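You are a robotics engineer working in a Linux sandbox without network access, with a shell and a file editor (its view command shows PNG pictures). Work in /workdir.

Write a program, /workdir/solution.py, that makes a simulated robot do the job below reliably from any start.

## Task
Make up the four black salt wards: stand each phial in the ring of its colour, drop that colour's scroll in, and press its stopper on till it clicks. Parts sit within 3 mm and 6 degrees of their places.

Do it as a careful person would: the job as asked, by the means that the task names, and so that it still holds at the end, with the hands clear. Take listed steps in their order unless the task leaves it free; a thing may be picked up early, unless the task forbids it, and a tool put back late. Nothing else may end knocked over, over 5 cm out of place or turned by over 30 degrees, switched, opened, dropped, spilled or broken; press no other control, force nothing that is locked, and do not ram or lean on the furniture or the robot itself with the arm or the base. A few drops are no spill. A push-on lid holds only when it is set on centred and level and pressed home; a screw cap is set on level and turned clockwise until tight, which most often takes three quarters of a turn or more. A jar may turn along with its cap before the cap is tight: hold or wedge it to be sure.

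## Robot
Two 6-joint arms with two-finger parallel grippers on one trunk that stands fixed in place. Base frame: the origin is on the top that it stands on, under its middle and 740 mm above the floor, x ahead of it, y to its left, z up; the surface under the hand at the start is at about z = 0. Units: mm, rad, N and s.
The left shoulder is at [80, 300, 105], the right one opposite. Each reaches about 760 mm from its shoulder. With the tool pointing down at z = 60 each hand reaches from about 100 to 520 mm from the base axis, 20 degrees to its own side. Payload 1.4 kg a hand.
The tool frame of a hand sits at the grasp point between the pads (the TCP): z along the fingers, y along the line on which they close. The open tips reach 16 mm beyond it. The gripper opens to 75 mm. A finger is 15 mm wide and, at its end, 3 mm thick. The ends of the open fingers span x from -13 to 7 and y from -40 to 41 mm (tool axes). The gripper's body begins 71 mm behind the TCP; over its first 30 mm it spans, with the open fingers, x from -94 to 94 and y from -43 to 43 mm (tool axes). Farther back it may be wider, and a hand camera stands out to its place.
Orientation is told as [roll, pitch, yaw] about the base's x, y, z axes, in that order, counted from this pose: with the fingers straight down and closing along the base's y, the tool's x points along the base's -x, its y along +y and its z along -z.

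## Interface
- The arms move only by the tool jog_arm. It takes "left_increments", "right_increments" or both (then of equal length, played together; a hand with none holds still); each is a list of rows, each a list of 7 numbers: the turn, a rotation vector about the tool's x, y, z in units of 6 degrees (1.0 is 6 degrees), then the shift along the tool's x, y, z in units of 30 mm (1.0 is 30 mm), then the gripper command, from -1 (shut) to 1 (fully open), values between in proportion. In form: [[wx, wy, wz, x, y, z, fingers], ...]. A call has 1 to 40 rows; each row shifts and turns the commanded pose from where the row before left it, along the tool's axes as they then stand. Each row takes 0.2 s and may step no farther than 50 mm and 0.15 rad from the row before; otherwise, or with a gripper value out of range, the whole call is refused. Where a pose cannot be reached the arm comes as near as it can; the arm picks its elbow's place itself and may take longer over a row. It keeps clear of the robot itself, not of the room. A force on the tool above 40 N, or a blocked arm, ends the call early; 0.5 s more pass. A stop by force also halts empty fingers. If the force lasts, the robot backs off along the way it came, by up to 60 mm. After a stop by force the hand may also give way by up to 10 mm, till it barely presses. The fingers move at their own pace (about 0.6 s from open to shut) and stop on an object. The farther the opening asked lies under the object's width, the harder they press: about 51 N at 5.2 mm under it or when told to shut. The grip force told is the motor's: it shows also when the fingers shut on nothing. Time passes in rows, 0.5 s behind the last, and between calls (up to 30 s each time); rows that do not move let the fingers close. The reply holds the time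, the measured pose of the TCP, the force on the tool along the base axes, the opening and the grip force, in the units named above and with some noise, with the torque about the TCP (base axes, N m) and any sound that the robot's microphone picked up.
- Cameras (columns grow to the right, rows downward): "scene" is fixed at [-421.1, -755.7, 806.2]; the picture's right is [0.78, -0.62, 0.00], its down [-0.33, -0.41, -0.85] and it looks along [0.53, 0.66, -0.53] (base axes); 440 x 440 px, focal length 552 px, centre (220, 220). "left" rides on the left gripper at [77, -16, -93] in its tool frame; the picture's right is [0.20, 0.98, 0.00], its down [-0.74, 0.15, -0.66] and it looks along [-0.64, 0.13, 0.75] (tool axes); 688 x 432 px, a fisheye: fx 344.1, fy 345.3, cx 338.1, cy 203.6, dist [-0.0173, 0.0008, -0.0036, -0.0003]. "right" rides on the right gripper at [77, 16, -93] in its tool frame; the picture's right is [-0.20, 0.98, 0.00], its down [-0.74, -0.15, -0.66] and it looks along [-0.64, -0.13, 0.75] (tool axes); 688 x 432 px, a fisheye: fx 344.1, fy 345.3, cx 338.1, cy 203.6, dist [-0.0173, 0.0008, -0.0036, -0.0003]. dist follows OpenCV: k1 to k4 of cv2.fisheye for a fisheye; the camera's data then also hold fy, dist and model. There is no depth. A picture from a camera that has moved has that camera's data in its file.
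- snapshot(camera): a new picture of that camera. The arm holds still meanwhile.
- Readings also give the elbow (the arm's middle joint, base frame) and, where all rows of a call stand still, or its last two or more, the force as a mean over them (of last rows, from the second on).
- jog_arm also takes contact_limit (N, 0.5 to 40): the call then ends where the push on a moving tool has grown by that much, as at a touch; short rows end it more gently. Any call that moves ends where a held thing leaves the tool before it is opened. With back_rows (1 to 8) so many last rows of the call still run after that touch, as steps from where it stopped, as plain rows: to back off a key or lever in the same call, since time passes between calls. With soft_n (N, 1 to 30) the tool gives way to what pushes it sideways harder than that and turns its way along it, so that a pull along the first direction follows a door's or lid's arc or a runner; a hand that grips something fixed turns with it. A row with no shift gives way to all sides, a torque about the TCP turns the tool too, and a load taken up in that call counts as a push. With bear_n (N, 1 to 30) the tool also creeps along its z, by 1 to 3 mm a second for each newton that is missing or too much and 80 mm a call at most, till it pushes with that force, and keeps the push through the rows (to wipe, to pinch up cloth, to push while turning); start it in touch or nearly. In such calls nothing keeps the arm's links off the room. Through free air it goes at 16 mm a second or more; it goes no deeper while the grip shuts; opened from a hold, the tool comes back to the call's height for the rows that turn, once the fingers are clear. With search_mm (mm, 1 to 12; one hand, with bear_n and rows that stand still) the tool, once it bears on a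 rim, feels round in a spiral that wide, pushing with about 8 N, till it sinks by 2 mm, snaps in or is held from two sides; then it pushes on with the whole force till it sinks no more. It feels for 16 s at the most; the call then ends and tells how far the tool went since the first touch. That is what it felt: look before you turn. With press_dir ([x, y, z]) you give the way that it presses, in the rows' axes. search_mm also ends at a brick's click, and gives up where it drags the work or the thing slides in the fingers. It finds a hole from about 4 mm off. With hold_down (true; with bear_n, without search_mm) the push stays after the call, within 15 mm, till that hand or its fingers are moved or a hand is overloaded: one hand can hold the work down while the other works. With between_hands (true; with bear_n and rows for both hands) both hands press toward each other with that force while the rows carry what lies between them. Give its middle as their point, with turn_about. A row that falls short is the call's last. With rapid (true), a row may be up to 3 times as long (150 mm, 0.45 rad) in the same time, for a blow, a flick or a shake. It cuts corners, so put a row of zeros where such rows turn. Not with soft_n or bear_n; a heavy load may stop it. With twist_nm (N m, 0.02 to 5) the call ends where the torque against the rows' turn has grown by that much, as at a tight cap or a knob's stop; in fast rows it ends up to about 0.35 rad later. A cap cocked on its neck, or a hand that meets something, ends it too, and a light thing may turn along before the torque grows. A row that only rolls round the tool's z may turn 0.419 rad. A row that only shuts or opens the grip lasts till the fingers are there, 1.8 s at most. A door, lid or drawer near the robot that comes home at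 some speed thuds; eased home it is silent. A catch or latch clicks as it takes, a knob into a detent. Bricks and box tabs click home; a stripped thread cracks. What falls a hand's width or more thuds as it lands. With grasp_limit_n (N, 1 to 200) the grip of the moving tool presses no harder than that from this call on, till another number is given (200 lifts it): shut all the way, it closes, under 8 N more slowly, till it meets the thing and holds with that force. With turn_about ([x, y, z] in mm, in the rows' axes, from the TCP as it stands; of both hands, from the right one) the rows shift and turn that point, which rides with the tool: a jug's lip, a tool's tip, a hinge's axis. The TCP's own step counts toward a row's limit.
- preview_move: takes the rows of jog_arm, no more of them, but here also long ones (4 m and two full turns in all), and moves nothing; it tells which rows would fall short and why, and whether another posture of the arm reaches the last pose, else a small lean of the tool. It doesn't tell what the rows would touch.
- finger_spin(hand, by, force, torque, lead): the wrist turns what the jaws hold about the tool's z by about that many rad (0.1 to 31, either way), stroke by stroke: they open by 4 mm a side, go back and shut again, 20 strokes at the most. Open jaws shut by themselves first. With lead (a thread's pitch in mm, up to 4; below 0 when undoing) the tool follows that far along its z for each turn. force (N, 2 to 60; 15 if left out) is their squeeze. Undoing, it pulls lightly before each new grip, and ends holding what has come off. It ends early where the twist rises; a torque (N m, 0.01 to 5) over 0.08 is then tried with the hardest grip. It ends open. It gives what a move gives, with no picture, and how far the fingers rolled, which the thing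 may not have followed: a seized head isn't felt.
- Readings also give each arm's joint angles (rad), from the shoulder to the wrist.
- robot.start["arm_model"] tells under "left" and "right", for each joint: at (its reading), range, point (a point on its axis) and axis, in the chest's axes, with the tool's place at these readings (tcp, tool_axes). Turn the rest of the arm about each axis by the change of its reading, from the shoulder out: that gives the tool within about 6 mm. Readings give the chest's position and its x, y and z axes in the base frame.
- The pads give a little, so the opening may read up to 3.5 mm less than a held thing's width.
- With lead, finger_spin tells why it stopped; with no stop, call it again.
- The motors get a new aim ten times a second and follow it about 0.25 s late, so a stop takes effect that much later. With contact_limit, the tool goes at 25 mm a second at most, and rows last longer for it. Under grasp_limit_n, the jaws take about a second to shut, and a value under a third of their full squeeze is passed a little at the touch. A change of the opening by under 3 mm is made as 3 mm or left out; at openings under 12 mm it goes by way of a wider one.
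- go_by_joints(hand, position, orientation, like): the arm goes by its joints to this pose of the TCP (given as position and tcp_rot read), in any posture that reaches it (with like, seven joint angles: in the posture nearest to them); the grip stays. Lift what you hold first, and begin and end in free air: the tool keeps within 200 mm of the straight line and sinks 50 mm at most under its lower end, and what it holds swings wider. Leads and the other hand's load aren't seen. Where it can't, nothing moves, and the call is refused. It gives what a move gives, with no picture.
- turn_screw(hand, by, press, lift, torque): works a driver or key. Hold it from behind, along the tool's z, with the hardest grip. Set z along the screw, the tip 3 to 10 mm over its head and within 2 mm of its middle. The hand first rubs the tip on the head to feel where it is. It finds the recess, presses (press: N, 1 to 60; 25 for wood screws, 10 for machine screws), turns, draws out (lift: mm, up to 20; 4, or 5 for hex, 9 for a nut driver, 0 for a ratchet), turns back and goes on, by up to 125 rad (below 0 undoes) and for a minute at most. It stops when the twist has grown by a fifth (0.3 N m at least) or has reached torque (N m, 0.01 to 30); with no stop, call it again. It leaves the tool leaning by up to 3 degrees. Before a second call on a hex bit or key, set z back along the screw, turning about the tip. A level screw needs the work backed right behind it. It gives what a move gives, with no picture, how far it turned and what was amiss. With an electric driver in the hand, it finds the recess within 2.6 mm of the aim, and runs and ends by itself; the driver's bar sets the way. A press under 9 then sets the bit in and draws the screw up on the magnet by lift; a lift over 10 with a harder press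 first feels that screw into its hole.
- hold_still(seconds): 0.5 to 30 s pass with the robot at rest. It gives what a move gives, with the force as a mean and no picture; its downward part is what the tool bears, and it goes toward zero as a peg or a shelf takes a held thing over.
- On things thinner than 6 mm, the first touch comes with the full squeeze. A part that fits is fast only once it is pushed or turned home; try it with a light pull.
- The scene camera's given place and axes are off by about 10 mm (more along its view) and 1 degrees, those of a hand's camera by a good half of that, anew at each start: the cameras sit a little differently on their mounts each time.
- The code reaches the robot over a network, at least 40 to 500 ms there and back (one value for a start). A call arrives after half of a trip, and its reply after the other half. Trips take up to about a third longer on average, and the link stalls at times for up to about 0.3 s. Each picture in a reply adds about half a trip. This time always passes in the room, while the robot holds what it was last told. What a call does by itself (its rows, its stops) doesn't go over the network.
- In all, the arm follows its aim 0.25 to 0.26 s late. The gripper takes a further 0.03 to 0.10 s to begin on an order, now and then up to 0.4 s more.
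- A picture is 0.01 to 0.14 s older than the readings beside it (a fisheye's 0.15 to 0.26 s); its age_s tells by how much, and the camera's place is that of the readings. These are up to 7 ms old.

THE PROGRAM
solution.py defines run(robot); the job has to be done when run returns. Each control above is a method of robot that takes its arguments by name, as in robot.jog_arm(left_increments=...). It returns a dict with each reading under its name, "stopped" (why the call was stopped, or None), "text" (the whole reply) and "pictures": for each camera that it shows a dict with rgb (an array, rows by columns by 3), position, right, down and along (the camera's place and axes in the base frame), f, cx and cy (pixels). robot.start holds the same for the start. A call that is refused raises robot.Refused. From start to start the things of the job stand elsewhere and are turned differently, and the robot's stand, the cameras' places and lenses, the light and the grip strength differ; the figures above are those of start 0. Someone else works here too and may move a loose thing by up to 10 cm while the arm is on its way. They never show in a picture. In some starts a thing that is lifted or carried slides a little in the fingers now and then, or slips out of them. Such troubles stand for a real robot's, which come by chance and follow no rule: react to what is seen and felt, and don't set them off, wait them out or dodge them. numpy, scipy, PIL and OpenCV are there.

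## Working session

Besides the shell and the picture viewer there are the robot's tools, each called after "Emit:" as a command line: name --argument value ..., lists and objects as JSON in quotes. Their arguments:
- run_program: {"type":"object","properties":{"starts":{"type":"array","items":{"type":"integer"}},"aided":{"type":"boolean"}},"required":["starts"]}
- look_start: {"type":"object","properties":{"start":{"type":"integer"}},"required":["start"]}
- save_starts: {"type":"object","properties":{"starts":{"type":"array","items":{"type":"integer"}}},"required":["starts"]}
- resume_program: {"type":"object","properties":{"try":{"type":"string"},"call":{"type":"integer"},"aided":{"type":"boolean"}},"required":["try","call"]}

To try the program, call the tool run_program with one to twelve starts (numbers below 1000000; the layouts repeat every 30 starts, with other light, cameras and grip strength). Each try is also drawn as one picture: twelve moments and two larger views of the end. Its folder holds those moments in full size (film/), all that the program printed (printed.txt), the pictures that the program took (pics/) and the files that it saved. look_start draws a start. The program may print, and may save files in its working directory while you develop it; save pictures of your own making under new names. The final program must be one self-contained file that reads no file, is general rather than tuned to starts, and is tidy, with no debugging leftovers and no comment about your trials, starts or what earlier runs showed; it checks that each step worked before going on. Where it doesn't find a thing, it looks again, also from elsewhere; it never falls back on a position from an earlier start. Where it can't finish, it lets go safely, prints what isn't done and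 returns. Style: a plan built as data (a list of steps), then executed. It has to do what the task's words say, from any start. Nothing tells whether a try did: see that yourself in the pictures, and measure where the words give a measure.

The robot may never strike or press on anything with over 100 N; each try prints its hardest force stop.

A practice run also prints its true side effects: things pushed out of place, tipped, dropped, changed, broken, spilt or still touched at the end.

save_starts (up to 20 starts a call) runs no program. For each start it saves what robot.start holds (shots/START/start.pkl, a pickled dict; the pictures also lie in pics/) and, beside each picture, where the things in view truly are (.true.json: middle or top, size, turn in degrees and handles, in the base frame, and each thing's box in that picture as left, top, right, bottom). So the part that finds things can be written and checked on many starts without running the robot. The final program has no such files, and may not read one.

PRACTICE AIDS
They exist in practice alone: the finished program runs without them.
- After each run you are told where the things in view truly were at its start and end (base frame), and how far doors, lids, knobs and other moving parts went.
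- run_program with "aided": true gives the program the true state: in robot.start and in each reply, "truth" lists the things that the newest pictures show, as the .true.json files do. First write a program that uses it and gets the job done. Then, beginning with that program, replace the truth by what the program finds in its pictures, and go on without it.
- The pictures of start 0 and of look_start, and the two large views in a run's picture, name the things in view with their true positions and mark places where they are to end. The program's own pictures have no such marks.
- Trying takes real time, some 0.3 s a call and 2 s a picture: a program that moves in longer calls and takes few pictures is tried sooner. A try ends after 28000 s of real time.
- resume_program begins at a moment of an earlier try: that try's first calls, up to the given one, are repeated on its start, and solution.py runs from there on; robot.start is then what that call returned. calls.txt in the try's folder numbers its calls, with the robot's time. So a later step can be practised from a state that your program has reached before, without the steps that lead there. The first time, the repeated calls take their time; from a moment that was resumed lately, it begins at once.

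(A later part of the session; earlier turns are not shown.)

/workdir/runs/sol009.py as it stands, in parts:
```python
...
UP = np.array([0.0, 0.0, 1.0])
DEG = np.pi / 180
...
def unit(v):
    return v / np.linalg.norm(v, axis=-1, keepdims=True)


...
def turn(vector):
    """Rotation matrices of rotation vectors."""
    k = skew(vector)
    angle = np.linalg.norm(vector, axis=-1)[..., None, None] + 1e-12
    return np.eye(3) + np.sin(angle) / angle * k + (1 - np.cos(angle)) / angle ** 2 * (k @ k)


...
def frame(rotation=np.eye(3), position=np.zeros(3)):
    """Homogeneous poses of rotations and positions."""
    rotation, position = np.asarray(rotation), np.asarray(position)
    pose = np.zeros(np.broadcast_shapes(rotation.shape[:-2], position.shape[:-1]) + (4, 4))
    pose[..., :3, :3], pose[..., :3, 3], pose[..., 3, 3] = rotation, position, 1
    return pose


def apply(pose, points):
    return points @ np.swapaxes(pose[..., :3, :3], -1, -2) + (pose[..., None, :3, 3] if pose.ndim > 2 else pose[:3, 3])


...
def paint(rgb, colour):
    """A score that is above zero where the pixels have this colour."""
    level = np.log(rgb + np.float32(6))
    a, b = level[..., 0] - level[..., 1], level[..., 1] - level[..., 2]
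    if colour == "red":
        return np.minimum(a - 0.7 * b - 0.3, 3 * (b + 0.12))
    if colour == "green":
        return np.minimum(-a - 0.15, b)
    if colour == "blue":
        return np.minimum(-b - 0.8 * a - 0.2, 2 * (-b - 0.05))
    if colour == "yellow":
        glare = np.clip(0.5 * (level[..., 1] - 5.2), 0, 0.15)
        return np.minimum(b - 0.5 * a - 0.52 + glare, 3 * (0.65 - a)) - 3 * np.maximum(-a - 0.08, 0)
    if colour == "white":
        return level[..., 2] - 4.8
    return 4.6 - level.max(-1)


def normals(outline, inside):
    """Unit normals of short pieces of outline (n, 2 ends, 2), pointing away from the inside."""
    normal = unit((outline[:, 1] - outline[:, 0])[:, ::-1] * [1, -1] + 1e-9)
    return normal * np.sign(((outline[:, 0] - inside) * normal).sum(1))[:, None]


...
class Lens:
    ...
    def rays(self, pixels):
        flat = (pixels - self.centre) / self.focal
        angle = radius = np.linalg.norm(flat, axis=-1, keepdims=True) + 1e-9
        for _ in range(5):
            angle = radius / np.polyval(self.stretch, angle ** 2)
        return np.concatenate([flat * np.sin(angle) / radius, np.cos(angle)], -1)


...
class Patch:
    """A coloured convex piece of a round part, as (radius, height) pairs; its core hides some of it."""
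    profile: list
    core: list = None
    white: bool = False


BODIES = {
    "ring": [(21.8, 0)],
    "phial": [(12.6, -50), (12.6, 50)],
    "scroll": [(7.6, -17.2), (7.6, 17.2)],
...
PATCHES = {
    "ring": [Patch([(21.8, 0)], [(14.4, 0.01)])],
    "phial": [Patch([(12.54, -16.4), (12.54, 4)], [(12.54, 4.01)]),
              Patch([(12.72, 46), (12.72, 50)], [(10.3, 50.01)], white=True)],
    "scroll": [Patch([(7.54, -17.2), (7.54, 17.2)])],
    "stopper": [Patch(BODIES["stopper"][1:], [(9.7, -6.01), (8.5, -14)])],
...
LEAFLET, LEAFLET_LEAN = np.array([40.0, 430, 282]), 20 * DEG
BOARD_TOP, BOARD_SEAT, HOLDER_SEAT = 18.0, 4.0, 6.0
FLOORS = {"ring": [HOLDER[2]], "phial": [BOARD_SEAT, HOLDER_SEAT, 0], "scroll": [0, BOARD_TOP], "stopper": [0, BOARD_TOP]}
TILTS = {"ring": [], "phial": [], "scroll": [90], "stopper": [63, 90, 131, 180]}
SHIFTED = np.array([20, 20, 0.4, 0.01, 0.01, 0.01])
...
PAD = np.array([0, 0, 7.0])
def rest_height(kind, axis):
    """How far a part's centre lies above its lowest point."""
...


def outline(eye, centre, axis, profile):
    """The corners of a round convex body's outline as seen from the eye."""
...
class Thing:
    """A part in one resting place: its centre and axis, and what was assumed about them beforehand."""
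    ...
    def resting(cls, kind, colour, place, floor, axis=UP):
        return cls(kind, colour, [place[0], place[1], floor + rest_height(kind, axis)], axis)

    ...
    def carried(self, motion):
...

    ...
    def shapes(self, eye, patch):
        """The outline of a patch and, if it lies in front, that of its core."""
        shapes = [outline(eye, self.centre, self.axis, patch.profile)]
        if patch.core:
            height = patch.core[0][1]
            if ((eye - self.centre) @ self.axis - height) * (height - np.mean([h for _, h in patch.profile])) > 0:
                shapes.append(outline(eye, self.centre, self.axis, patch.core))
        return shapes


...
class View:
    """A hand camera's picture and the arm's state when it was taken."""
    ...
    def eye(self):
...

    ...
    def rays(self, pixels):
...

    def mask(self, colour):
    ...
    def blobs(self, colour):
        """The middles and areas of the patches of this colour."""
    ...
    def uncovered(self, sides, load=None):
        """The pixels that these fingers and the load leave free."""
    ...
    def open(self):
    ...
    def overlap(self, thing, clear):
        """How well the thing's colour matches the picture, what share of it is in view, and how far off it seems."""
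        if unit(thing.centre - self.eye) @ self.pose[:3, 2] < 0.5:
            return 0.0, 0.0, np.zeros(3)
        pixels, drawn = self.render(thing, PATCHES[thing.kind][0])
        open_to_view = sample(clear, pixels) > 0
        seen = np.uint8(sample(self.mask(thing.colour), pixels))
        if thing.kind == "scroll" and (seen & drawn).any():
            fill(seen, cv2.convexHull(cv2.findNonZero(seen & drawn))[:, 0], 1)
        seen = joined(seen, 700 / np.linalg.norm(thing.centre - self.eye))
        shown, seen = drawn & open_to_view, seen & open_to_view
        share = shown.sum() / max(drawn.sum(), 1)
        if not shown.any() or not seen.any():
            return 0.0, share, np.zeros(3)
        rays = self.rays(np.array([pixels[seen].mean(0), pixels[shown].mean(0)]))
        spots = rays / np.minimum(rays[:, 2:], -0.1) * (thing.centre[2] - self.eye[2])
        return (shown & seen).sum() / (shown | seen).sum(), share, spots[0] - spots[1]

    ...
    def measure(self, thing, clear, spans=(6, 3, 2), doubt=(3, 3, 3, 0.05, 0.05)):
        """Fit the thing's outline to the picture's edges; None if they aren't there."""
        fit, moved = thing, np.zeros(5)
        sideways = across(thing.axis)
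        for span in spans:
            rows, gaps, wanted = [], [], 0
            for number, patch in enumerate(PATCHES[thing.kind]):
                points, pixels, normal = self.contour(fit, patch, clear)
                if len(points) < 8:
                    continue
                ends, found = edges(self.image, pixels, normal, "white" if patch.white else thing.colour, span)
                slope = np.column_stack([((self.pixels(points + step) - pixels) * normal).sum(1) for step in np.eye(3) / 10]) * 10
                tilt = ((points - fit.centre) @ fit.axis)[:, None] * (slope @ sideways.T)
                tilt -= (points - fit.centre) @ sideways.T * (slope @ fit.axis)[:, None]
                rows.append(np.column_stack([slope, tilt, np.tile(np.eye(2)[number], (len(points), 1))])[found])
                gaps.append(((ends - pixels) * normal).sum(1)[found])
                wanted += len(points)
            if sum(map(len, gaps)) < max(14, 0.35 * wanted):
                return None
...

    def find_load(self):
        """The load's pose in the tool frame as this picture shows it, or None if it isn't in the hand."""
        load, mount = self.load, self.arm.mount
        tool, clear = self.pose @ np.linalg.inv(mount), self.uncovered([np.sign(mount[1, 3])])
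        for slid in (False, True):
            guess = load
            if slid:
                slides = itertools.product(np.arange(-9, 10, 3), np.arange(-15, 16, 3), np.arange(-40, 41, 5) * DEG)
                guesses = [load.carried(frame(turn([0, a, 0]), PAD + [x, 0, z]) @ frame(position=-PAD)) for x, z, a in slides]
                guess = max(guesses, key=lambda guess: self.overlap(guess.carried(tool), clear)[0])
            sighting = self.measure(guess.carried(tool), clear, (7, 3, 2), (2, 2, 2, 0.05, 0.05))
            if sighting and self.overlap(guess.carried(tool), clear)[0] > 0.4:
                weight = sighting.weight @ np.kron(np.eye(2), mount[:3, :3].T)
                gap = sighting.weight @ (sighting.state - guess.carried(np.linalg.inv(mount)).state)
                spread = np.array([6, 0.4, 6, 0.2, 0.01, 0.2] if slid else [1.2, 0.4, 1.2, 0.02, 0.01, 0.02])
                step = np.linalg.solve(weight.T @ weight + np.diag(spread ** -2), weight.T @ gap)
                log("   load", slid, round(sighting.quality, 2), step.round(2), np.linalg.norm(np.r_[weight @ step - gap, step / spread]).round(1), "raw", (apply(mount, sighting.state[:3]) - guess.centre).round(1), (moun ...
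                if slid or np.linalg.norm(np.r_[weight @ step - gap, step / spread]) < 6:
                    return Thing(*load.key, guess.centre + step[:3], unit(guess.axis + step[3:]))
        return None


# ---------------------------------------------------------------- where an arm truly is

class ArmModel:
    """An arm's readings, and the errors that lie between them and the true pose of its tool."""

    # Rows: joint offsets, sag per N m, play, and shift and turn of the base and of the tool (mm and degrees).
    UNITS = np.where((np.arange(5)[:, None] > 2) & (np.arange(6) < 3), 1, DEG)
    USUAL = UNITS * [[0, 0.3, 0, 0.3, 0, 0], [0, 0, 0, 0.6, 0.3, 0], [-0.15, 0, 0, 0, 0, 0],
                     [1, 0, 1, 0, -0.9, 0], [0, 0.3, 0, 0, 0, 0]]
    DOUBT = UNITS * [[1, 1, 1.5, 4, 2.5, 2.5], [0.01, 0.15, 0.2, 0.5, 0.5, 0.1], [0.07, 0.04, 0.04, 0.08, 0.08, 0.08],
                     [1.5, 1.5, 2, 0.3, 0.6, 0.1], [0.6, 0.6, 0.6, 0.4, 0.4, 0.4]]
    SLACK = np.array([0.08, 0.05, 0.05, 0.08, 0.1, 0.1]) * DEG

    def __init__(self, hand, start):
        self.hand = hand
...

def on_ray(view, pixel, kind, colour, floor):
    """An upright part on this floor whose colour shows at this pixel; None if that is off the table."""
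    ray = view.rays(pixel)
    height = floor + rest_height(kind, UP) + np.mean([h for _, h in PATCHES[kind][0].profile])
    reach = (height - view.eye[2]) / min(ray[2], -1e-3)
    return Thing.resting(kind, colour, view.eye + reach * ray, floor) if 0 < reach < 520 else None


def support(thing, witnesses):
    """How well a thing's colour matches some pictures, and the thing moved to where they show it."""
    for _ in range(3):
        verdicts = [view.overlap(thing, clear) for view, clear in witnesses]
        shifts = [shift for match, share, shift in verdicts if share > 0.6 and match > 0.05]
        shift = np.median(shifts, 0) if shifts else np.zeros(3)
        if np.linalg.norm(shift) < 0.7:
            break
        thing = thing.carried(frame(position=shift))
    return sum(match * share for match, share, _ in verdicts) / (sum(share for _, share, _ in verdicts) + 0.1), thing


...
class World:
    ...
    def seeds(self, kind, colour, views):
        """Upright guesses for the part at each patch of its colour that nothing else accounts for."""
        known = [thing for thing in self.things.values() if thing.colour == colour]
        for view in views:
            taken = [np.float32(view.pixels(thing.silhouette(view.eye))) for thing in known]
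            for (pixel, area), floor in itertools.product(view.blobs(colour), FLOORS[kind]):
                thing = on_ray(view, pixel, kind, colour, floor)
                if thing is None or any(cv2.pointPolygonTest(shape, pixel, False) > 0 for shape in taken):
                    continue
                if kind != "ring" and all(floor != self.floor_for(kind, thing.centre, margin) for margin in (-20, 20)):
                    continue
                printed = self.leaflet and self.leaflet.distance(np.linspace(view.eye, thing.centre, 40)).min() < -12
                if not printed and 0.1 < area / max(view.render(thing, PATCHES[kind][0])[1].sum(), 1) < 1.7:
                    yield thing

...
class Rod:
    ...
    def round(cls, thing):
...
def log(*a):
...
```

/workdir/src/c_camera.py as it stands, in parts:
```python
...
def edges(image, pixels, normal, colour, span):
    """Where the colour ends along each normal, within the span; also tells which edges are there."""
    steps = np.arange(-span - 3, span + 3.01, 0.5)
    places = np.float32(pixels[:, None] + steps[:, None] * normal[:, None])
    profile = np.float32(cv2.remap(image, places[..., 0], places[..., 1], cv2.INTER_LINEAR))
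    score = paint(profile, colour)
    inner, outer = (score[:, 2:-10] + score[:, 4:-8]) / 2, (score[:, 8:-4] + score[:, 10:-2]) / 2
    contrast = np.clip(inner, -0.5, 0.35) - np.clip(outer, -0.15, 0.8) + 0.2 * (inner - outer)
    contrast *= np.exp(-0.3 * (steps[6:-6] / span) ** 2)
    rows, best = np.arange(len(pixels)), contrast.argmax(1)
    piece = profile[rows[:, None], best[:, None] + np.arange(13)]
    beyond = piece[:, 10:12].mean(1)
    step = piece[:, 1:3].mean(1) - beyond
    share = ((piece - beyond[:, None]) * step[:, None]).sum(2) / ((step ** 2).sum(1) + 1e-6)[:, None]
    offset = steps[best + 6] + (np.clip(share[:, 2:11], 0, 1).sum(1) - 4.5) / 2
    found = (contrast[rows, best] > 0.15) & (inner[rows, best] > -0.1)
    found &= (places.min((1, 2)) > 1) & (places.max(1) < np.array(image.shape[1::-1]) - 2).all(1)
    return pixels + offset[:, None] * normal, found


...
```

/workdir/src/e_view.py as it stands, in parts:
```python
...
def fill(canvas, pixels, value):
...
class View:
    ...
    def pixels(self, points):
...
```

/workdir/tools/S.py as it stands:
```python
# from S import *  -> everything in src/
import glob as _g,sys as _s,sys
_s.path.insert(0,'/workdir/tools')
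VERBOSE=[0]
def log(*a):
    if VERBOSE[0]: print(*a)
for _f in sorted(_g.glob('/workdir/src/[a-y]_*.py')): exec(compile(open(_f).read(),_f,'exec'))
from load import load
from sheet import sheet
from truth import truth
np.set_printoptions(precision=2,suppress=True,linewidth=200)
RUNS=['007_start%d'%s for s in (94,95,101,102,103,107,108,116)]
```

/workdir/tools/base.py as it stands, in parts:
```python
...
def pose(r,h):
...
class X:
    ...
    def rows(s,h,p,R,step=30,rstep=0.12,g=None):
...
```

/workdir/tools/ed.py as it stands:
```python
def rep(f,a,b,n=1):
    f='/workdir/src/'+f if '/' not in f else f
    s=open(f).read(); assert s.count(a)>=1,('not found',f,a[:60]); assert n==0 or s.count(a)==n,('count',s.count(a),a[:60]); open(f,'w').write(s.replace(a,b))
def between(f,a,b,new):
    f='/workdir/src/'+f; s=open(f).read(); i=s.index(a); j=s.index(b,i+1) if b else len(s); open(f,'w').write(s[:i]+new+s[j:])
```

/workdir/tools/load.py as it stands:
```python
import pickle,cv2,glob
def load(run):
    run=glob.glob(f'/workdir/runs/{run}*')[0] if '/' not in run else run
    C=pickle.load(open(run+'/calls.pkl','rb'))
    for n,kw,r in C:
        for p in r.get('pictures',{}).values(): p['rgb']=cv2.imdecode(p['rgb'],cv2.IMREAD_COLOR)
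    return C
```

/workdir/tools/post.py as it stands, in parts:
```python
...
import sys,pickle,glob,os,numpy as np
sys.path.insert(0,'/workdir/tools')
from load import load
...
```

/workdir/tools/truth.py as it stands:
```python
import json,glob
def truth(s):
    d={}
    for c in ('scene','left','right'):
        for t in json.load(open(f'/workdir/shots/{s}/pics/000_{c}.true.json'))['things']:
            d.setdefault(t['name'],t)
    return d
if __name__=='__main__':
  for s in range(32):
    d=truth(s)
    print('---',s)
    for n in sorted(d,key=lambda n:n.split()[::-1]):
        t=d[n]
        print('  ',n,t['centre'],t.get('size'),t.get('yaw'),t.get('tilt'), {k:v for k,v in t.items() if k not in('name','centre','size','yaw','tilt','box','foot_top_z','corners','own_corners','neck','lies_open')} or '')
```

```bash
cd /workdir && cp -r src runs/src_ctx3 && cat > /tmp/e1.py <<'E'
import sys; sys.path.insert(0,'/workdir/tools')
from ed import *
rep('d_things.py','BOARD_TOP, BOARD_SEAT, HOLDER_SEAT = 18.0, 4.0, 6.0','BOARD_TOP, BOARD_SEAT, HOLDER_SEAT = 18.0, 4.0, 10.0')
rep('d_things.py','"phial": [], "scroll": [90]','"phial": [90], "scroll": [90]')
rep('c_camera.py','''    if colour == "white":''','''    if colour == "cream":
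        return np.minimum(b - 0.5 * a - 0.24, 2 * (0.26 - a)) - 3 * np.maximum(-a - 0.1, 0)
    if colour == "white":''')
rep('c_camera.py','''def normals(''','''def shade(kind, colour):
    """The colour by which a part is told; the yellow ring is paler than the rest."""
    return "cream" if (kind, colour) == ("ring", "yellow") else colour


def normals(''')
rep('e_view.py','self.mask(thing.colour)','self.mask(shade(*thing.key))')
rep('e_view.py','"white" if patch.white else thing.colour','"white" if patch.white else shade(*thing.key)')
rep('e_view.py','if colour == "yellow":','if colour in ("yellow", "cream"):')
rep('g_world.py','itertools.product(view.blobs(colour), FLOORS[kind])','itertools.product(view.blobs(shade(kind, colour)), FLOORS[kind])')
between('e_view.py','    def find_load(self):',None,'''    def find_load(self):
        """The load's pose in the tool frame as this picture shows it, or None if it isn't in the hand."""
        load, mount = self.load, self.arm.mount
        tool, clear = self.pose @ np.linalg.inv(mount), self.uncovered([np.sign(mount[1, 3])])

        def match(guess):
            return self.overlap(guess.carried(tool), clear)[0]

        def slid(guess, pivot, x, z, angle):
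            return guess.carried(frame(turn([0, angle * DEG, 0]), pivot + [x, 0, z]) @ frame(position=-pivot))

        def fitted(guess, shift, tilt):
            sighting = self.measure(guess.carried(tool), clear, (3, 2, 2), (2, 2, 2, 0.05, 0.05))
            if not sighting:
                return 0, guess
            spread = np.array([shift, 0.4, shift, tilt, 0.01, tilt])
            weight = sighting.weight @ np.kron(np.eye(2), mount[:3, :3].T)
            gap = sighting.weight @ (sighting.state - guess.carried(np.linalg.inv(mount)).state)
            step = np.linalg.solve(weight.T @ weight + np.diag(spread ** -2), weight.T @ gap)
            misfit = np.linalg.norm(np.r_[weight @ step - gap, step / spread])
            log("   load", shift, round(sighting.quality, 2), step.round(2), misfit.round(1), "raw", (apply(mount, sighting.state[:3]) - guess.centre).round(1), (mount[:3, :3] @ sighting.state[3:] - guess.axis).round(3), round(match(guess), 2)) if shift < 2 else 0  # DBG
            return sighting.quality - misfit / 40, Thing(*load.key, guess.centre + step[:3], unit(guess.axis + step[3:]))

        score, unmoved = fitted(load, 1.0, 0.012)
        if score > 0.7:
            return unmoved
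        slides = itertools.product(range(-9, 10, 3), range(-15, 16, 3), range(-48, 49, 8))
        rough = max((slid(load, PAD, *slide) for slide in slides), key=match)
        rough = max((slid(rough, PAD, *slide) for slide in itertools.product(range(-2, 3), range(-2, 3), (-4, 0, 4))), key=match)
        if match(rough) < 0.4:
            return None
        pivot = rough.centre + rough.axis * PATCHES[load.kind][0].height
        guesses = [fitted(slid(rough, pivot, 0, 0, angle), 4, 0.1) for angle in range(-18, 19, 3)]
        log("   slid?", round(score, 2), round(match(rough), 2), [round(float(g[0]), 2) for g in guesses])  # DBG
        return max([(0.3, rough), (score + 0.08, unmoved), *guesses], key=lambda guess: guess[0])[1]
''')
rep('d_things.py','''    white: bool = False
''','''    white: bool = False

    @property
    def height(self):
        return np.mean([height for _, height in self.profile])
''')
rep('d_things.py','(height - np.mean([h for _, h in patch.profile]))','(height - patch.height)')
between('g_world.py','def on_ray(','def support(','''def on_ray(view, pixel, kind, colour, floor, axis=UP):
    """A part resting on this floor whose colour shows at this pixel; None if that is off the table."""
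    ray, patch = view.rays(pixel), PATCHES[kind][0].height * axis
    reach = (floor + rest_height(kind, axis) + patch[2] - view.eye[2]) / min(ray[2], -1e-3)
    return Thing.resting(kind, colour, view.eye + reach * ray - patch, floor, axis) if 0 < reach < 520 else None


''')
E
python3 /tmp/e1.py && for r in 2 3; do python3 tools/post.py 009_start$r runs/sol009.py; done; cat > tools/t24.py <<'E'
# load check on recorded looks
from S import *
import pickle,glob,time
class A: pass
def looks(run):
    run=glob.glob(f'/workdir/runs/{run}')[0]; C=load(run); L=pickle.load(open(run+'/looks.pkl','rb'))
    for l in L:
        a=ArmModel(l['hand'],C[0][2]); a.mount=l['mount']; a.width=l['width']
        v=View(C[l['call']][2]['pictures'][l['hand']],a); v.pose=l['pose']
        yield l,v
mk=lambda d:Thing(d[0],d[1],d[2][:3],d[2][3:])
if __name__=='__main__':
  rng=np.random.default_rng(0)
  for run in sys.argv[1:]:
    prev=None
    for l,v in looks(run):
        if not l['before']: prev=None; continue
        prev=prev or mk(l['before'])
        v.load=prev; VERBOSE[0]=1; print(run,l['view'],prev,end=''); r=v.find_load(); VERBOSE[0]=0
        if r is None: print('  NONE'); continue
        prev=r
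        if l['view']%2: continue
        x,z,an=rng.uniform(-4,4),rng.uniform(-8,8),rng.uniform(-20,20)*DEG
        v.load=r.carried(frame(turn([0,an,0]),PAD+[x,0,z])@frame(position=-PAD)); t=time.time(); s=v.find_load()
        print('        perturbed',None if s is None else (s.state-r.state),'%.1fs'%(time.time()-t))
E
python3 tools/t24.py 009_start2 009_start3 009_start20 | cut -c1-170
```

```text
009_start2 24 red phial   load 1.0 0.81 [-0.42 -0.11 -0.16  0.02 -0.   -0.01] 1.7 raw [-0.4 -0.1 -0.2] [ 0.02 -0.   -0.01] 0.89
        perturbed [-0.01 -0.01  0.    0.   -0.   -0.  ] 0.9s
009_start2 25 red phial   load 1.0 0.69 [-0.02  0.    0.04  0.    0.   -0.  ] 0.3 raw [-0. -0.  0.] [ 0. -0. -0.] 0.92
   slid? 0.68 0.93 [0.0, 0.0, 0.0, 0.0, 0.67, 0.68, 0.68, 0.55, 0.49, 0.55, 0.53, 0.41, 0.0]
009_start2 26 red phial   load 1.0 0.68 [-0.05  0.01  0.01  0.   -0.   -0.  ] 0.4 raw [-0.1  0.   0. ] [ 0.01 -0.   -0.  ] 0.92
   slid? 0.67 0.93 [0.0, 0.0, 0.45, 0.66, 0.67, 0.67, 0.56, 0.55, 0.53, 0.54, 0.0, 0.54, 0.0]
        perturbed [-0.02  0.    0.01  0.   -0.   -0.  ] 1.0s
009_start2 29 green phial   load 1.0 0.82 [-0.06 -0.24 -0.43  0.01  0.   -0.  ] 1.1 raw [-0.  -0.3 -0.5] [ 0.01  0.01 -0.  ] 0.89
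009_start2 30 green phial   load 1.0 0.71 [ 0.04 -0.   -0.14  0.    0.   -0.  ] 0.2 raw [ 0.  -0.  -0.1] [ 0.  0. -0.] 0.9
        perturbed [-0.04  0.01  0.05 -0.    0.    0.  ] 0.9s
009_start2 31 green phial   load 1.0 0.73 [-0.04  0.01  0.09 -0.   -0.    0.  ] 0.1 raw [-0.   0.   0.1] [-0. -0.  0.] 0.91
009_start2 34 blue phial   load 1.0 0.75 [-0.02 -0.08 -0.48  0.01 -0.   -0.  ] 1.4 raw [ 0.  -0.1 -0.5] [ 0.01 -0.01 -0.01] 0.87
        perturbed [ 0.01 -0.01 -0.06  0.   -0.   -0.  ] 0.9s
009_start2 35 blue phial   load 1.0 0.74 [-0.09  0.01  0.27 -0.    0.    0.  ] 0.4 raw [-0.1  0.   0.3] [-0.  0.  0.] 0.89
009_start2 36 blue phial   load 1.0 0.68 [-0.08  0.03  0.11 -0.    0.    0.  ] 0.2 raw [-0.1  0.   0.1] [-0.  0.  0.] 0.89
   slid? 0.67 0.91 [0.0, 0.0, 0.0, 0.0, 0.66, 0.67, 0.69, 0.68, 0.5, 0.53, 0.54, 0.51, 0.0]
        perturbed [-0.01  0.    0.02 -0.    0.    0.  ] 1.0s
009_start2 39 yellow phial   load 1.0 0.76 [-0.46  0.09 -0.17  0.01 -0.01 -0.  ] 1.3 raw [-0.5  0.1 -0.2] [ 0.01 -0.01 -0.  ] 0.89
009_start2 40 yellow phial   load 1.0 0.66 [-0.07  0.11  0.14 -0.   -0.    0.  ] 0.5 raw [-0.1  0.1  0.2] [-0.   -0.01  0.  ] 0.91
   slid? 0.64 0.94 [0.0, 0.0, 0.0, 0.61, 0.59, 0.66, 0.55, 0.57, 0.54, 0.54, 0.47, 0.0, 0.0]
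        perturbed [ 0.01  0.   -0.04  0.   -0.   -0.  ] 0.9s
009_start2 41 yellow phial   load 1.0 0.73 [ 0.02  0.   -0.08  0.    0.   -0.  ] 0.1 raw [ 0.   0.  -0.1] [ 0.  0. -0.] 0.92
009_start2 44 red scroll   load 1.0 0.87 [-0.56 -0.21 -0.56  0.01  0.01 -0.  ] 2.6 raw [ 1.1 -0.7 -2.6] [ 0.07 -0.01 -0.03] 0.93
        perturbed [ 1.33 -0.34 -1.5   0.06 -0.01 -0.02] 1.0s
009_start2 45 red scroll   load 1.0 0.89 [-0.    0.06  0.04  0.01  0.   -0.  ] 1.4 raw [ 0.9 -0.2 -1. ] [ 0.05 -0.01 -0.02] 0.93
009_start2 46 red scroll   load 1.0 0.91 [ 0.17 -0.1  -0.3   0.   -0.01 -0.  ] 1.7 raw [ 1.5 -0.5 -1.8] [ 0.05 -0.02 -0.02] 0.93
        perturbed [-1.65  0.39  1.83 -0.08  0.01  0.03] 0.0s
009_start3 24 red phial   load 1.0 0.95 [ 0.39 -0.05 -0.03  0.01  0.01 -0.  ] 1.1 raw [ 0.4 -0.1 -0.1] [ 0.01  0.01 -0.  ] 0.93
        perturbed [ 0.   -0.01 -0.01  0.    0.   -0.  ] 0.9s
009_start3 25 red phial   load 1.0 0.81 [-0.12  0.07  0.28 -0.    0.    0.  ] 0.5 raw [-0.1  0.1  0.3] [-0.  0.  0.] 0.9
009_start3 26 red phial   load 1.0 0.7 [ 0.17  0.13 -0.3   0.   -0.   -0.  ] 0.6 raw [ 0.2  0.1 -0.3] [ 0. -0. -0.] 0.85
   slid? 0.68 0.92 [0.0, 0.0, 0.0, 0.0, 0.65, 0.65, 0.48, 0.52, 0.5, 0.0, 0.0, 0.0, 0.0]
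        perturbed [ 0.05 -0.01 -0.11  0.   -0.   -0.  ] 0.9s
009_start3 29 green phial   load 1.0 0.94 [ 0.73 -0.06 -0.28  0.    0.   -0.  ] 0.9 raw [ 0.8 -0.1 -0.3] [ 0.01  0.   -0.  ] 0.89
009_start3 30 green phial   load 1.0 0.74 [ 0.1   0.04 -0.2   0.   -0.   -0.  ] 0.4 raw [ 0.1  0.  -0.2] [ 0. -0. -0.] 0.86
        perturbed [ 0.04 -0.   -0.03 -0.   -0.    0.  ] 0.8s
009_start3 31 green phial   load 1.0 0.77 [ 0.03  0.   -0.01 -0.    0.    0.  ] 0.3 raw [ 0.  0. -0.] [-0.  0.  0.] 0.86
009_start20 24 red phial   load 1.0 0.97 [ 0.44  0.06 -0.58  0.   -0.   -0.  ] 0.9 raw [ 0.5  0.1 -0.6] [ 0.   -0.01 -0.  ] 0.94
        perturbed [ 0.01 -0.01 -0.11  0.02 -0.   -0.01] 0.0s
009_start20 25 red phial   load 1.0 0.76 [ 0.07  0.02 -0.16  0.   -0.   -0.  ] 0.3 raw [ 0.1  0.  -0.2] [ 0. -0. -0.] 0.92
009_start20 26 red phial   load 1.0 0.71 [-0.01 -0.02  0.    0.   -0.   -0.  ] 0.2 raw [-0. -0. -0.] [ 0. -0. -0.] 0.91
        perturbed [ 0.77 -0.24 -2.35  0.03 -0.   -0.01] 1.0s
009_start20 29 green phial   load 1.0 0.97 [ 0.06 -0.15 -0.67  0.    0.   -0.  ] 0.8 raw [ 0.1 -0.2 -0.7] [ 0.  0. -0.] 0.91
009_start20 30 green phial   load 1.0 0.71 [-0.04 -0.02  0.09 -0.    0.    0.  ] 0.1 raw [-0.  -0.   0.1] [-0.  0.  0.] 0.91
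        perturbed [-0.01  0.    0.02  0.    0.   -0.  ] 1.0s
009_start20 31 green phial   load 1.0 0.76 [ 0.04  0.   -0.05  0.   -0.   -0.  ] 0.1 raw [ 0.   0.  -0.1] [ 0. -0. -0.] 0.89
009_start20 34 blue phial   load 1.0 0.91 [-0.06 -0.23 -0.29  0.    0.01 -0.  ] 0.9 raw [-0.1 -0.2 -0.3] [ 0.    0.01 -0.  ] 0.89
        perturbed [ 0.   -0.02 -0.12  0.01  0.   -0.  ] 0.0s
009_start20 35 blue phial   load 1.0 0.8 [ 0.01 -0.01  0.03 -0.    0.    0.  ] 0.2 raw [ 0. -0.  0.] [-0.  0.  0.] 0.93
009_start20 36 blue phial   load 1.0 0.79 [-0.05 -0.01  0.04  0.    0.   -0.  ] 0.2 raw [-0. -0.  0.] [ 0.  0. -0.] 0.88
        perturbed [-0.01  0.    0.02 -0.    0.    0.  ] 1.0s
009_start20 39 yellow phial   load 1.0 0.8 [-0.23  0.08 -0.89  0.01 -0.01 -0.  ] 1.5 raw [-0.2  0.1 -1.1] [ 0.01 -0.01 -0.  ] 0.89
009_start20 40 yellow phial   load 1.0 0.69 [-0.07  0.08  0.12  0.01 -0.   -0.  ] 0.8 raw [-0.1  0.1  0.1] [ 0.01 -0.01 -0.  ] 0.9
   slid? 0.68 0.93 [0.0, 0.0, 0.0, 0.0, 0.0, 0.62, 0.69, 0.7, 0.44, 0.0, 0.0, 0.0, 0.0]
        perturbed [ 0.02  0.   -0.04  0.   -0.   -0.  ] 1.0s
009_start20 41 yellow phial   load 1.0 0.72 [ 0.01 -0.03 -0.   -0.    0.    0.  ] 0.2 raw [ 0. -0.  0.] [-0.  0.  0.] 0.89
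009_start20 44 red scroll   load 1.0 0.82 [-0.01 -0.22 -0.77  0.01  0.01 -0.  ] 2.5 raw [ 1.7 -0.7 -3.5] [ 0.06 -0.   -0.02] 0.94
        perturbed [ 1.59 -0.39 -2.43  0.05 -0.01 -0.02] 1.1s
009_start20 45 red scroll   load 1.0 0.88 [ 0.2  -0.04 -0.39  0.    0.   -0.  ] 1.7 raw [ 1.6 -0.4 -2.4] [ 0.05 -0.01 -0.02] 0.88
009_start20 46 red scroll   load 1.0 0.89 [ 0.17 -0.04 -0.18  0.01 -0.   -0.  ] 1.7 raw [ 1.5 -0.4 -2.2] [ 0.05 -0.01 -0.02] 0.88
        perturbed [ 0.88 -0.2  -1.34  0.03 -0.   -0.01] 1.2s
009_start20 49 green scroll   load 1.0 0.73 [-0.11 -0.02 -0.35  0.01 -0.   -0.  ] 2.0 raw [ 1.3 -0.4 -2.6] [ 0.05 -0.01 -0.02] 0.83
   slid? 0.68 0.93 [0.44, 0.41, 0.45, 0.42, 0.42, 0.38, 0.51, 0.51, 0.61, 0.55, 0.41, 0.44, 0.44]
009_start20 50 green scroll   load 1.0 0.72 [ 0.05 -0.01  0.07  0.01 -0.   -0.  ] 2.3 raw [ 1.5 -0.4 -2.1] [ 0.06 -0.01 -0.02] 0.89
   slid? 0.66 0.97 [0.32, 0.39, 0.43, 0.45, 0.55, 0.62, 0.65, 0.62, 0.65, 0.62, 0.65, 0.68, 0.42]
        perturbed [ 0.78 -0.17 -0.41  0.06 -0.01 -0.02] 1.1s
009_start20 51 green scroll   load 1.0 0.73 [ 0.26 -0.09 -0.6   0.   -0.   -0.  ] 1.9 raw [ 1.7 -0.5 -3. ] [ 0.04 -0.01 -0.01] 0.87
   slid? 0.69 0.96 [0.32, 0.39, 0.41, 0.58, 0.59, 0.59, 0.6, 0.67, 0.7, 0.67, 0.69, 0.41, 0.0]
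009_start20 54 blue scroll   load 1.0 0.77 [ 0.36 -0.01 -0.32  0.   -0.01 -0.  ] 1.6 raw [ 1.4 -0.3 -1.9] [ 0.04 -0.01 -0.02] 0.9
        perturbed [ 0.66 -0.16 -1.04  0.02 -0.01 -0.01] 1.1s
009_start20 55 blue scroll   load 1.0 0.84 [ 2.27 -0.19  1.87  0.01  0.   -0.  ] 3.4 raw [ 2.9 -0.4  0.9] [ 0.04  0.   -0.02] 0.81
009_start20 56 blue scroll   load 1.0 0.86 [-0.03 -0.02  0.26  0.01 -0.   -0.  ] 1.2 raw [ 0.5 -0.2 -0.6] [ 0.03 -0.01 -0.01] 0.96
        perturbed [ 0.2  -0.06 -0.34  0.01 -0.   -0.  ] 1.2s
009_start20 59 yellow scroll   load 1.0 0.88 [ 0.28 -0.26 -0.5   0.01  0.   -0.  ] 2.6 raw [ 2.2 -0.8 -3.5] [ 0.06 -0.01 -0.02] 0.96
009_start20 60 yellow scroll   load 1.0 0.88 [ 0.18 -0.01 -0.22  0.01 -0.   -0.  ] 2.1 raw [ 1.8 -0.4 -2.7] [ 0.06 -0.02 -0.02] 0.94
        perturbed [ 1.21 -0.29 -1.82  0.04 -0.01 -0.01] 1.1s
009_start20 61 yellow scroll   load 1.0 0.86 [ 0.22 -0.04 -0.32  0.   -0.   -0.  ] 1.9 raw [ 1.6 -0.4 -2.5] [ 0.05 -0.02 -0.01] 0.95
```

```bash
cd /workdir && cat > /tmp/e2.py <<'E'
import sys; sys.path.insert(0,'/workdir/tools')
from ed import *
rep('e_view.py','''        tool, clear = self.pose @ np.linalg.inv(mount), self.uncovered([np.sign(mount[1, 3])])

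        def match(guess):
            return self.overlap(guess.carried(tool), clear)[0]
''','''        tool, clear = self.pose @ np.linalg.inv(mount), self.uncovered([np.sign(mount[1, 3])])

        def match(guess):
            return self.overlap(guess.carried(tool), clear)[0]

        def lit(thing):
            """The clear pixels, less the part's top if that lies in the hand's shadow."""
            canvas = clear.copy()
            if thing.kind == "scroll":
                fill(canvas, self.pixels(outline(self.eye, thing.centre, thing.axis, [(9, 15), (9, 20)])), 0)
            return canvas
''')
rep('e_view.py','self.measure(guess.carried(tool), clear, (3, 2, 2)','self.measure(guess.carried(tool), lit(guess.carried(tool)), (3, 2, 2)')
E
python3 /tmp/e2.py; python3 tools/t24.py 009_start2 009_start20 | cut -c1-170 | grep -A1 scroll | grep -v '^--'
```

```text
009_start2 44 red scroll   load 1.0 0.89 [-0.59 -0.21 -0.51  0.01  0.01 -0.  ] 2.0 raw [ 0.8 -0.6 -2. ] [ 0.07 -0.01 -0.03] 0.93
        perturbed [ 1.44 -0.22 -1.34  0.08 -0.   -0.03] 0.9s
009_start2 45 red scroll   load 1.0 0.88 [ 0.01 -0.02 -0.08  0.   -0.   -0.  ] 1.5 raw [ 1.1 -0.3 -1. ] [ 0.07 -0.02 -0.03] 0.93
009_start2 46 red scroll   load 1.0 0.88 [ 0.08  0.02 -0.04  0.    0.   -0.  ] 1.4 raw [ 1.  -0.2 -0.8] [ 0.06 -0.02 -0.03] 0.92
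        perturbed [-1.64  0.4   1.8  -0.08  0.01  0.04] 0.0s
009_start20 44 red scroll   load 1.0 0.84 [ 0.08 -0.16 -0.99  0.    0.01 -0.  ] 2.7 raw [ 1.8 -0.6 -4.1] [ 0.03  0.01 -0.01] 0.94
        perturbed [ 1.45 -0.33 -1.84  0.07 -0.01 -0.02] 0.0s
009_start20 45 red scroll   load 1.0 0.91 [ 0.25 -0.05 -0.55  0.    0.   -0.  ] 1.7 raw [ 1.7 -0.4 -2.7] [ 0.05 -0.01 -0.02] 0.88
009_start20 46 red scroll   load 1.0 0.89 [ 0.24 -0.04 -0.44  0.    0.   -0.  ] 1.3 raw [ 1.4 -0.4 -2.3] [ 0.04 -0.01 -0.01] 0.88
        perturbed [ 1.53 -0.39 -4.57 -0.07  0.01  0.03] 0.0s
009_start20 49 green scroll   load 1.0 0.84 [ 0.01 -0.02 -0.76  0.    0.   -0.  ] 1.9 raw [ 1.4 -0.4 -2.8] [ 0.05 -0.01 -0.02] 0.83
009_start20 50 green scroll   load 1.0 0.84 [ 0.25 -0.07 -0.71  0.    0.   -0.  ] 1.7 raw [ 1.5 -0.4 -3. ] [ 0.03 -0.   -0.01] 0.88
        perturbed [ 0.68 -0.16 -1.04  0.02 -0.   -0.01] 1.1s
009_start20 51 green scroll   load 1.0 0.86 [ 0.26 -0.1  -0.55  0.   -0.   -0.  ] 1.6 raw [ 1.4 -0.4 -2.5] [ 0.03 -0.01 -0.01] 0.85
009_start20 54 blue scroll   load 1.0 0.89 [ 0.4  -0.01 -0.46 -0.   -0.    0.  ] 1.3 raw [ 1.2 -0.3 -2.2] [ 0.01 -0.01 -0.01] 0.9
        perturbed [ 0.37 -0.1  -0.61  0.01 -0.   -0.01] 0.9s
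009_start20 55 blue scroll   load 1.0 0.87 [ 2.47 -0.28  1.09  0.    0.   -0.  ] 3.2 raw [ 3.  -0.4  0.9] [ 0.05 -0.   -0.02] 0.81
009_start20 56 blue scroll   load 1.0 0.88 [ 0.06 -0.05 -0.07  0.   -0.   -0.  ] 0.5 raw [ 0.3 -0.1 -0.4] [ 0.02 -0.01 -0.01] 0.94
        perturbed [ 0.15 -0.03 -0.14  0.01 -0.   -0.  ] 1.1s
009_start20 59 yellow scroll   load 1.0 0.86 [ 0.29 -0.19 -0.55  0.    0.01 -0.  ] 2.1 raw [ 1.9 -0.6 -3.2] [ 0.05 -0.   -0.02] 0.96
009_start20 60 yellow scroll   load 1.0 0.91 [ 0.27 -0.08 -0.71 -0.   -0.    0.  ] 1.9 raw [ 1.8 -0.5 -3.3] [ 0.03 -0.01 -0.01] 0.94
        perturbed [ 0.52 -0.14 -1.11  0.   -0.   -0.  ] 1.0s
009_start20 61 yellow scroll   load 1.0 0.88 [ 0.27 -0.04 -0.43  0.   -0.   -0.  ] 1.3 raw [ 1.4 -0.3 -2.3] [ 0.03 -0.01 -0.01] 0.94
```

```bash
cd /workdir && cat > /tmp/e3.py <<'E'
import sys; sys.path.insert(0,'/workdir/tools')
from ed import *
between('e_view.py','        def lit(thing):','        def slid(','')
rep('e_view.py','lit(guess.carried(tool))','clear')
E
python3 /tmp/e3.py; cat > tools/t25.py <<'E'
from t24 import *
import S
src=open('/workdir/src/c_camera.py').read()
first=[]
for run in sys.argv[1:]:
    prev=None
    for l,v in looks(run):
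        if l['before'] and not prev: first.append((mk(l['before']),v))
        prev=l['before']
for g,r in ((1,7.54),(2.2,7.54),(.5,7.54),(1,7.7)):
    exec(src.replace('piece = profile[rows[:, None], best[:, None] + np.arange(13)]','piece = 255*(profile[rows[:, None], best[:, None] + np.arange(13)]/255)**%f'%g),S.__dict__)
    PATCHES['scroll'][0].profile=[(r,-17.2),(r,17.2)]
    R={}
    for t,v in first:
        m=v.arm.mount; tool=v.pose@np.linalg.inv(m); s=v.measure(t.carried(tool),v.uncovered([np.sign(m[1,3])]),(3,2,2),(2,2,2,.05,.05))
        if s: R.setdefault(t.kind,[]).append(np.r_[apply(m,s.state[:3])-t.centre,10*(m[:3,:3]@s.state[3:]-t.axis),s.quality])
    for k,x in R.items(): print(g,r,k,len(x),np.mean(x,0),np.std(x,0))
E
python3 tools/t25.py 009_start2 009_start3 009_start20
```

```text
1 7.54 phial 10 [ 0.05 -0.08 -0.45  0.08 -0.01 -0.03  0.87] [0.37 0.12 0.28 0.06 0.06 0.02 0.08]
1 7.54 scroll 5 [ 1.55 -0.55 -2.8   0.57 -0.08 -0.22  0.81] [0.39 0.19 0.62 0.12 0.05 0.04 0.06]
2.2 7.54 phial 10 [ 0.3  -0.15 -0.79  0.1  -0.02 -0.04  0.83] [0.34 0.11 0.57 0.09 0.07 0.03 0.08]
2.2 7.54 scroll 5 [ 1.83 -0.67 -3.36  0.51 -0.12 -0.2   0.84] [0.32 0.17 0.55 0.07 0.04 0.02 0.07]
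0.5 7.54 phial 10 [-0.07 -0.04 -0.25  0.06  0.   -0.02  0.87] [0.41 0.13 0.3  0.06 0.06 0.02 0.08]
0.5 7.54 scroll 5 [ 1.25 -0.47 -2.31  0.54 -0.06 -0.21  0.78] [0.32 0.17 0.45 0.16 0.05 0.06 0.07]
1 7.7 phial 10 [ 0.05 -0.08 -0.45  0.08 -0.01 -0.03  0.87] [0.37 0.12 0.28 0.06 0.06 0.02 0.08]
1 7.7 scroll 5 [ 0.58 -0.33 -1.33  0.3  -0.03 -0.12  0.8 ] [0.39 0.2  0.58 0.15 0.06 0.06 0.07]
```

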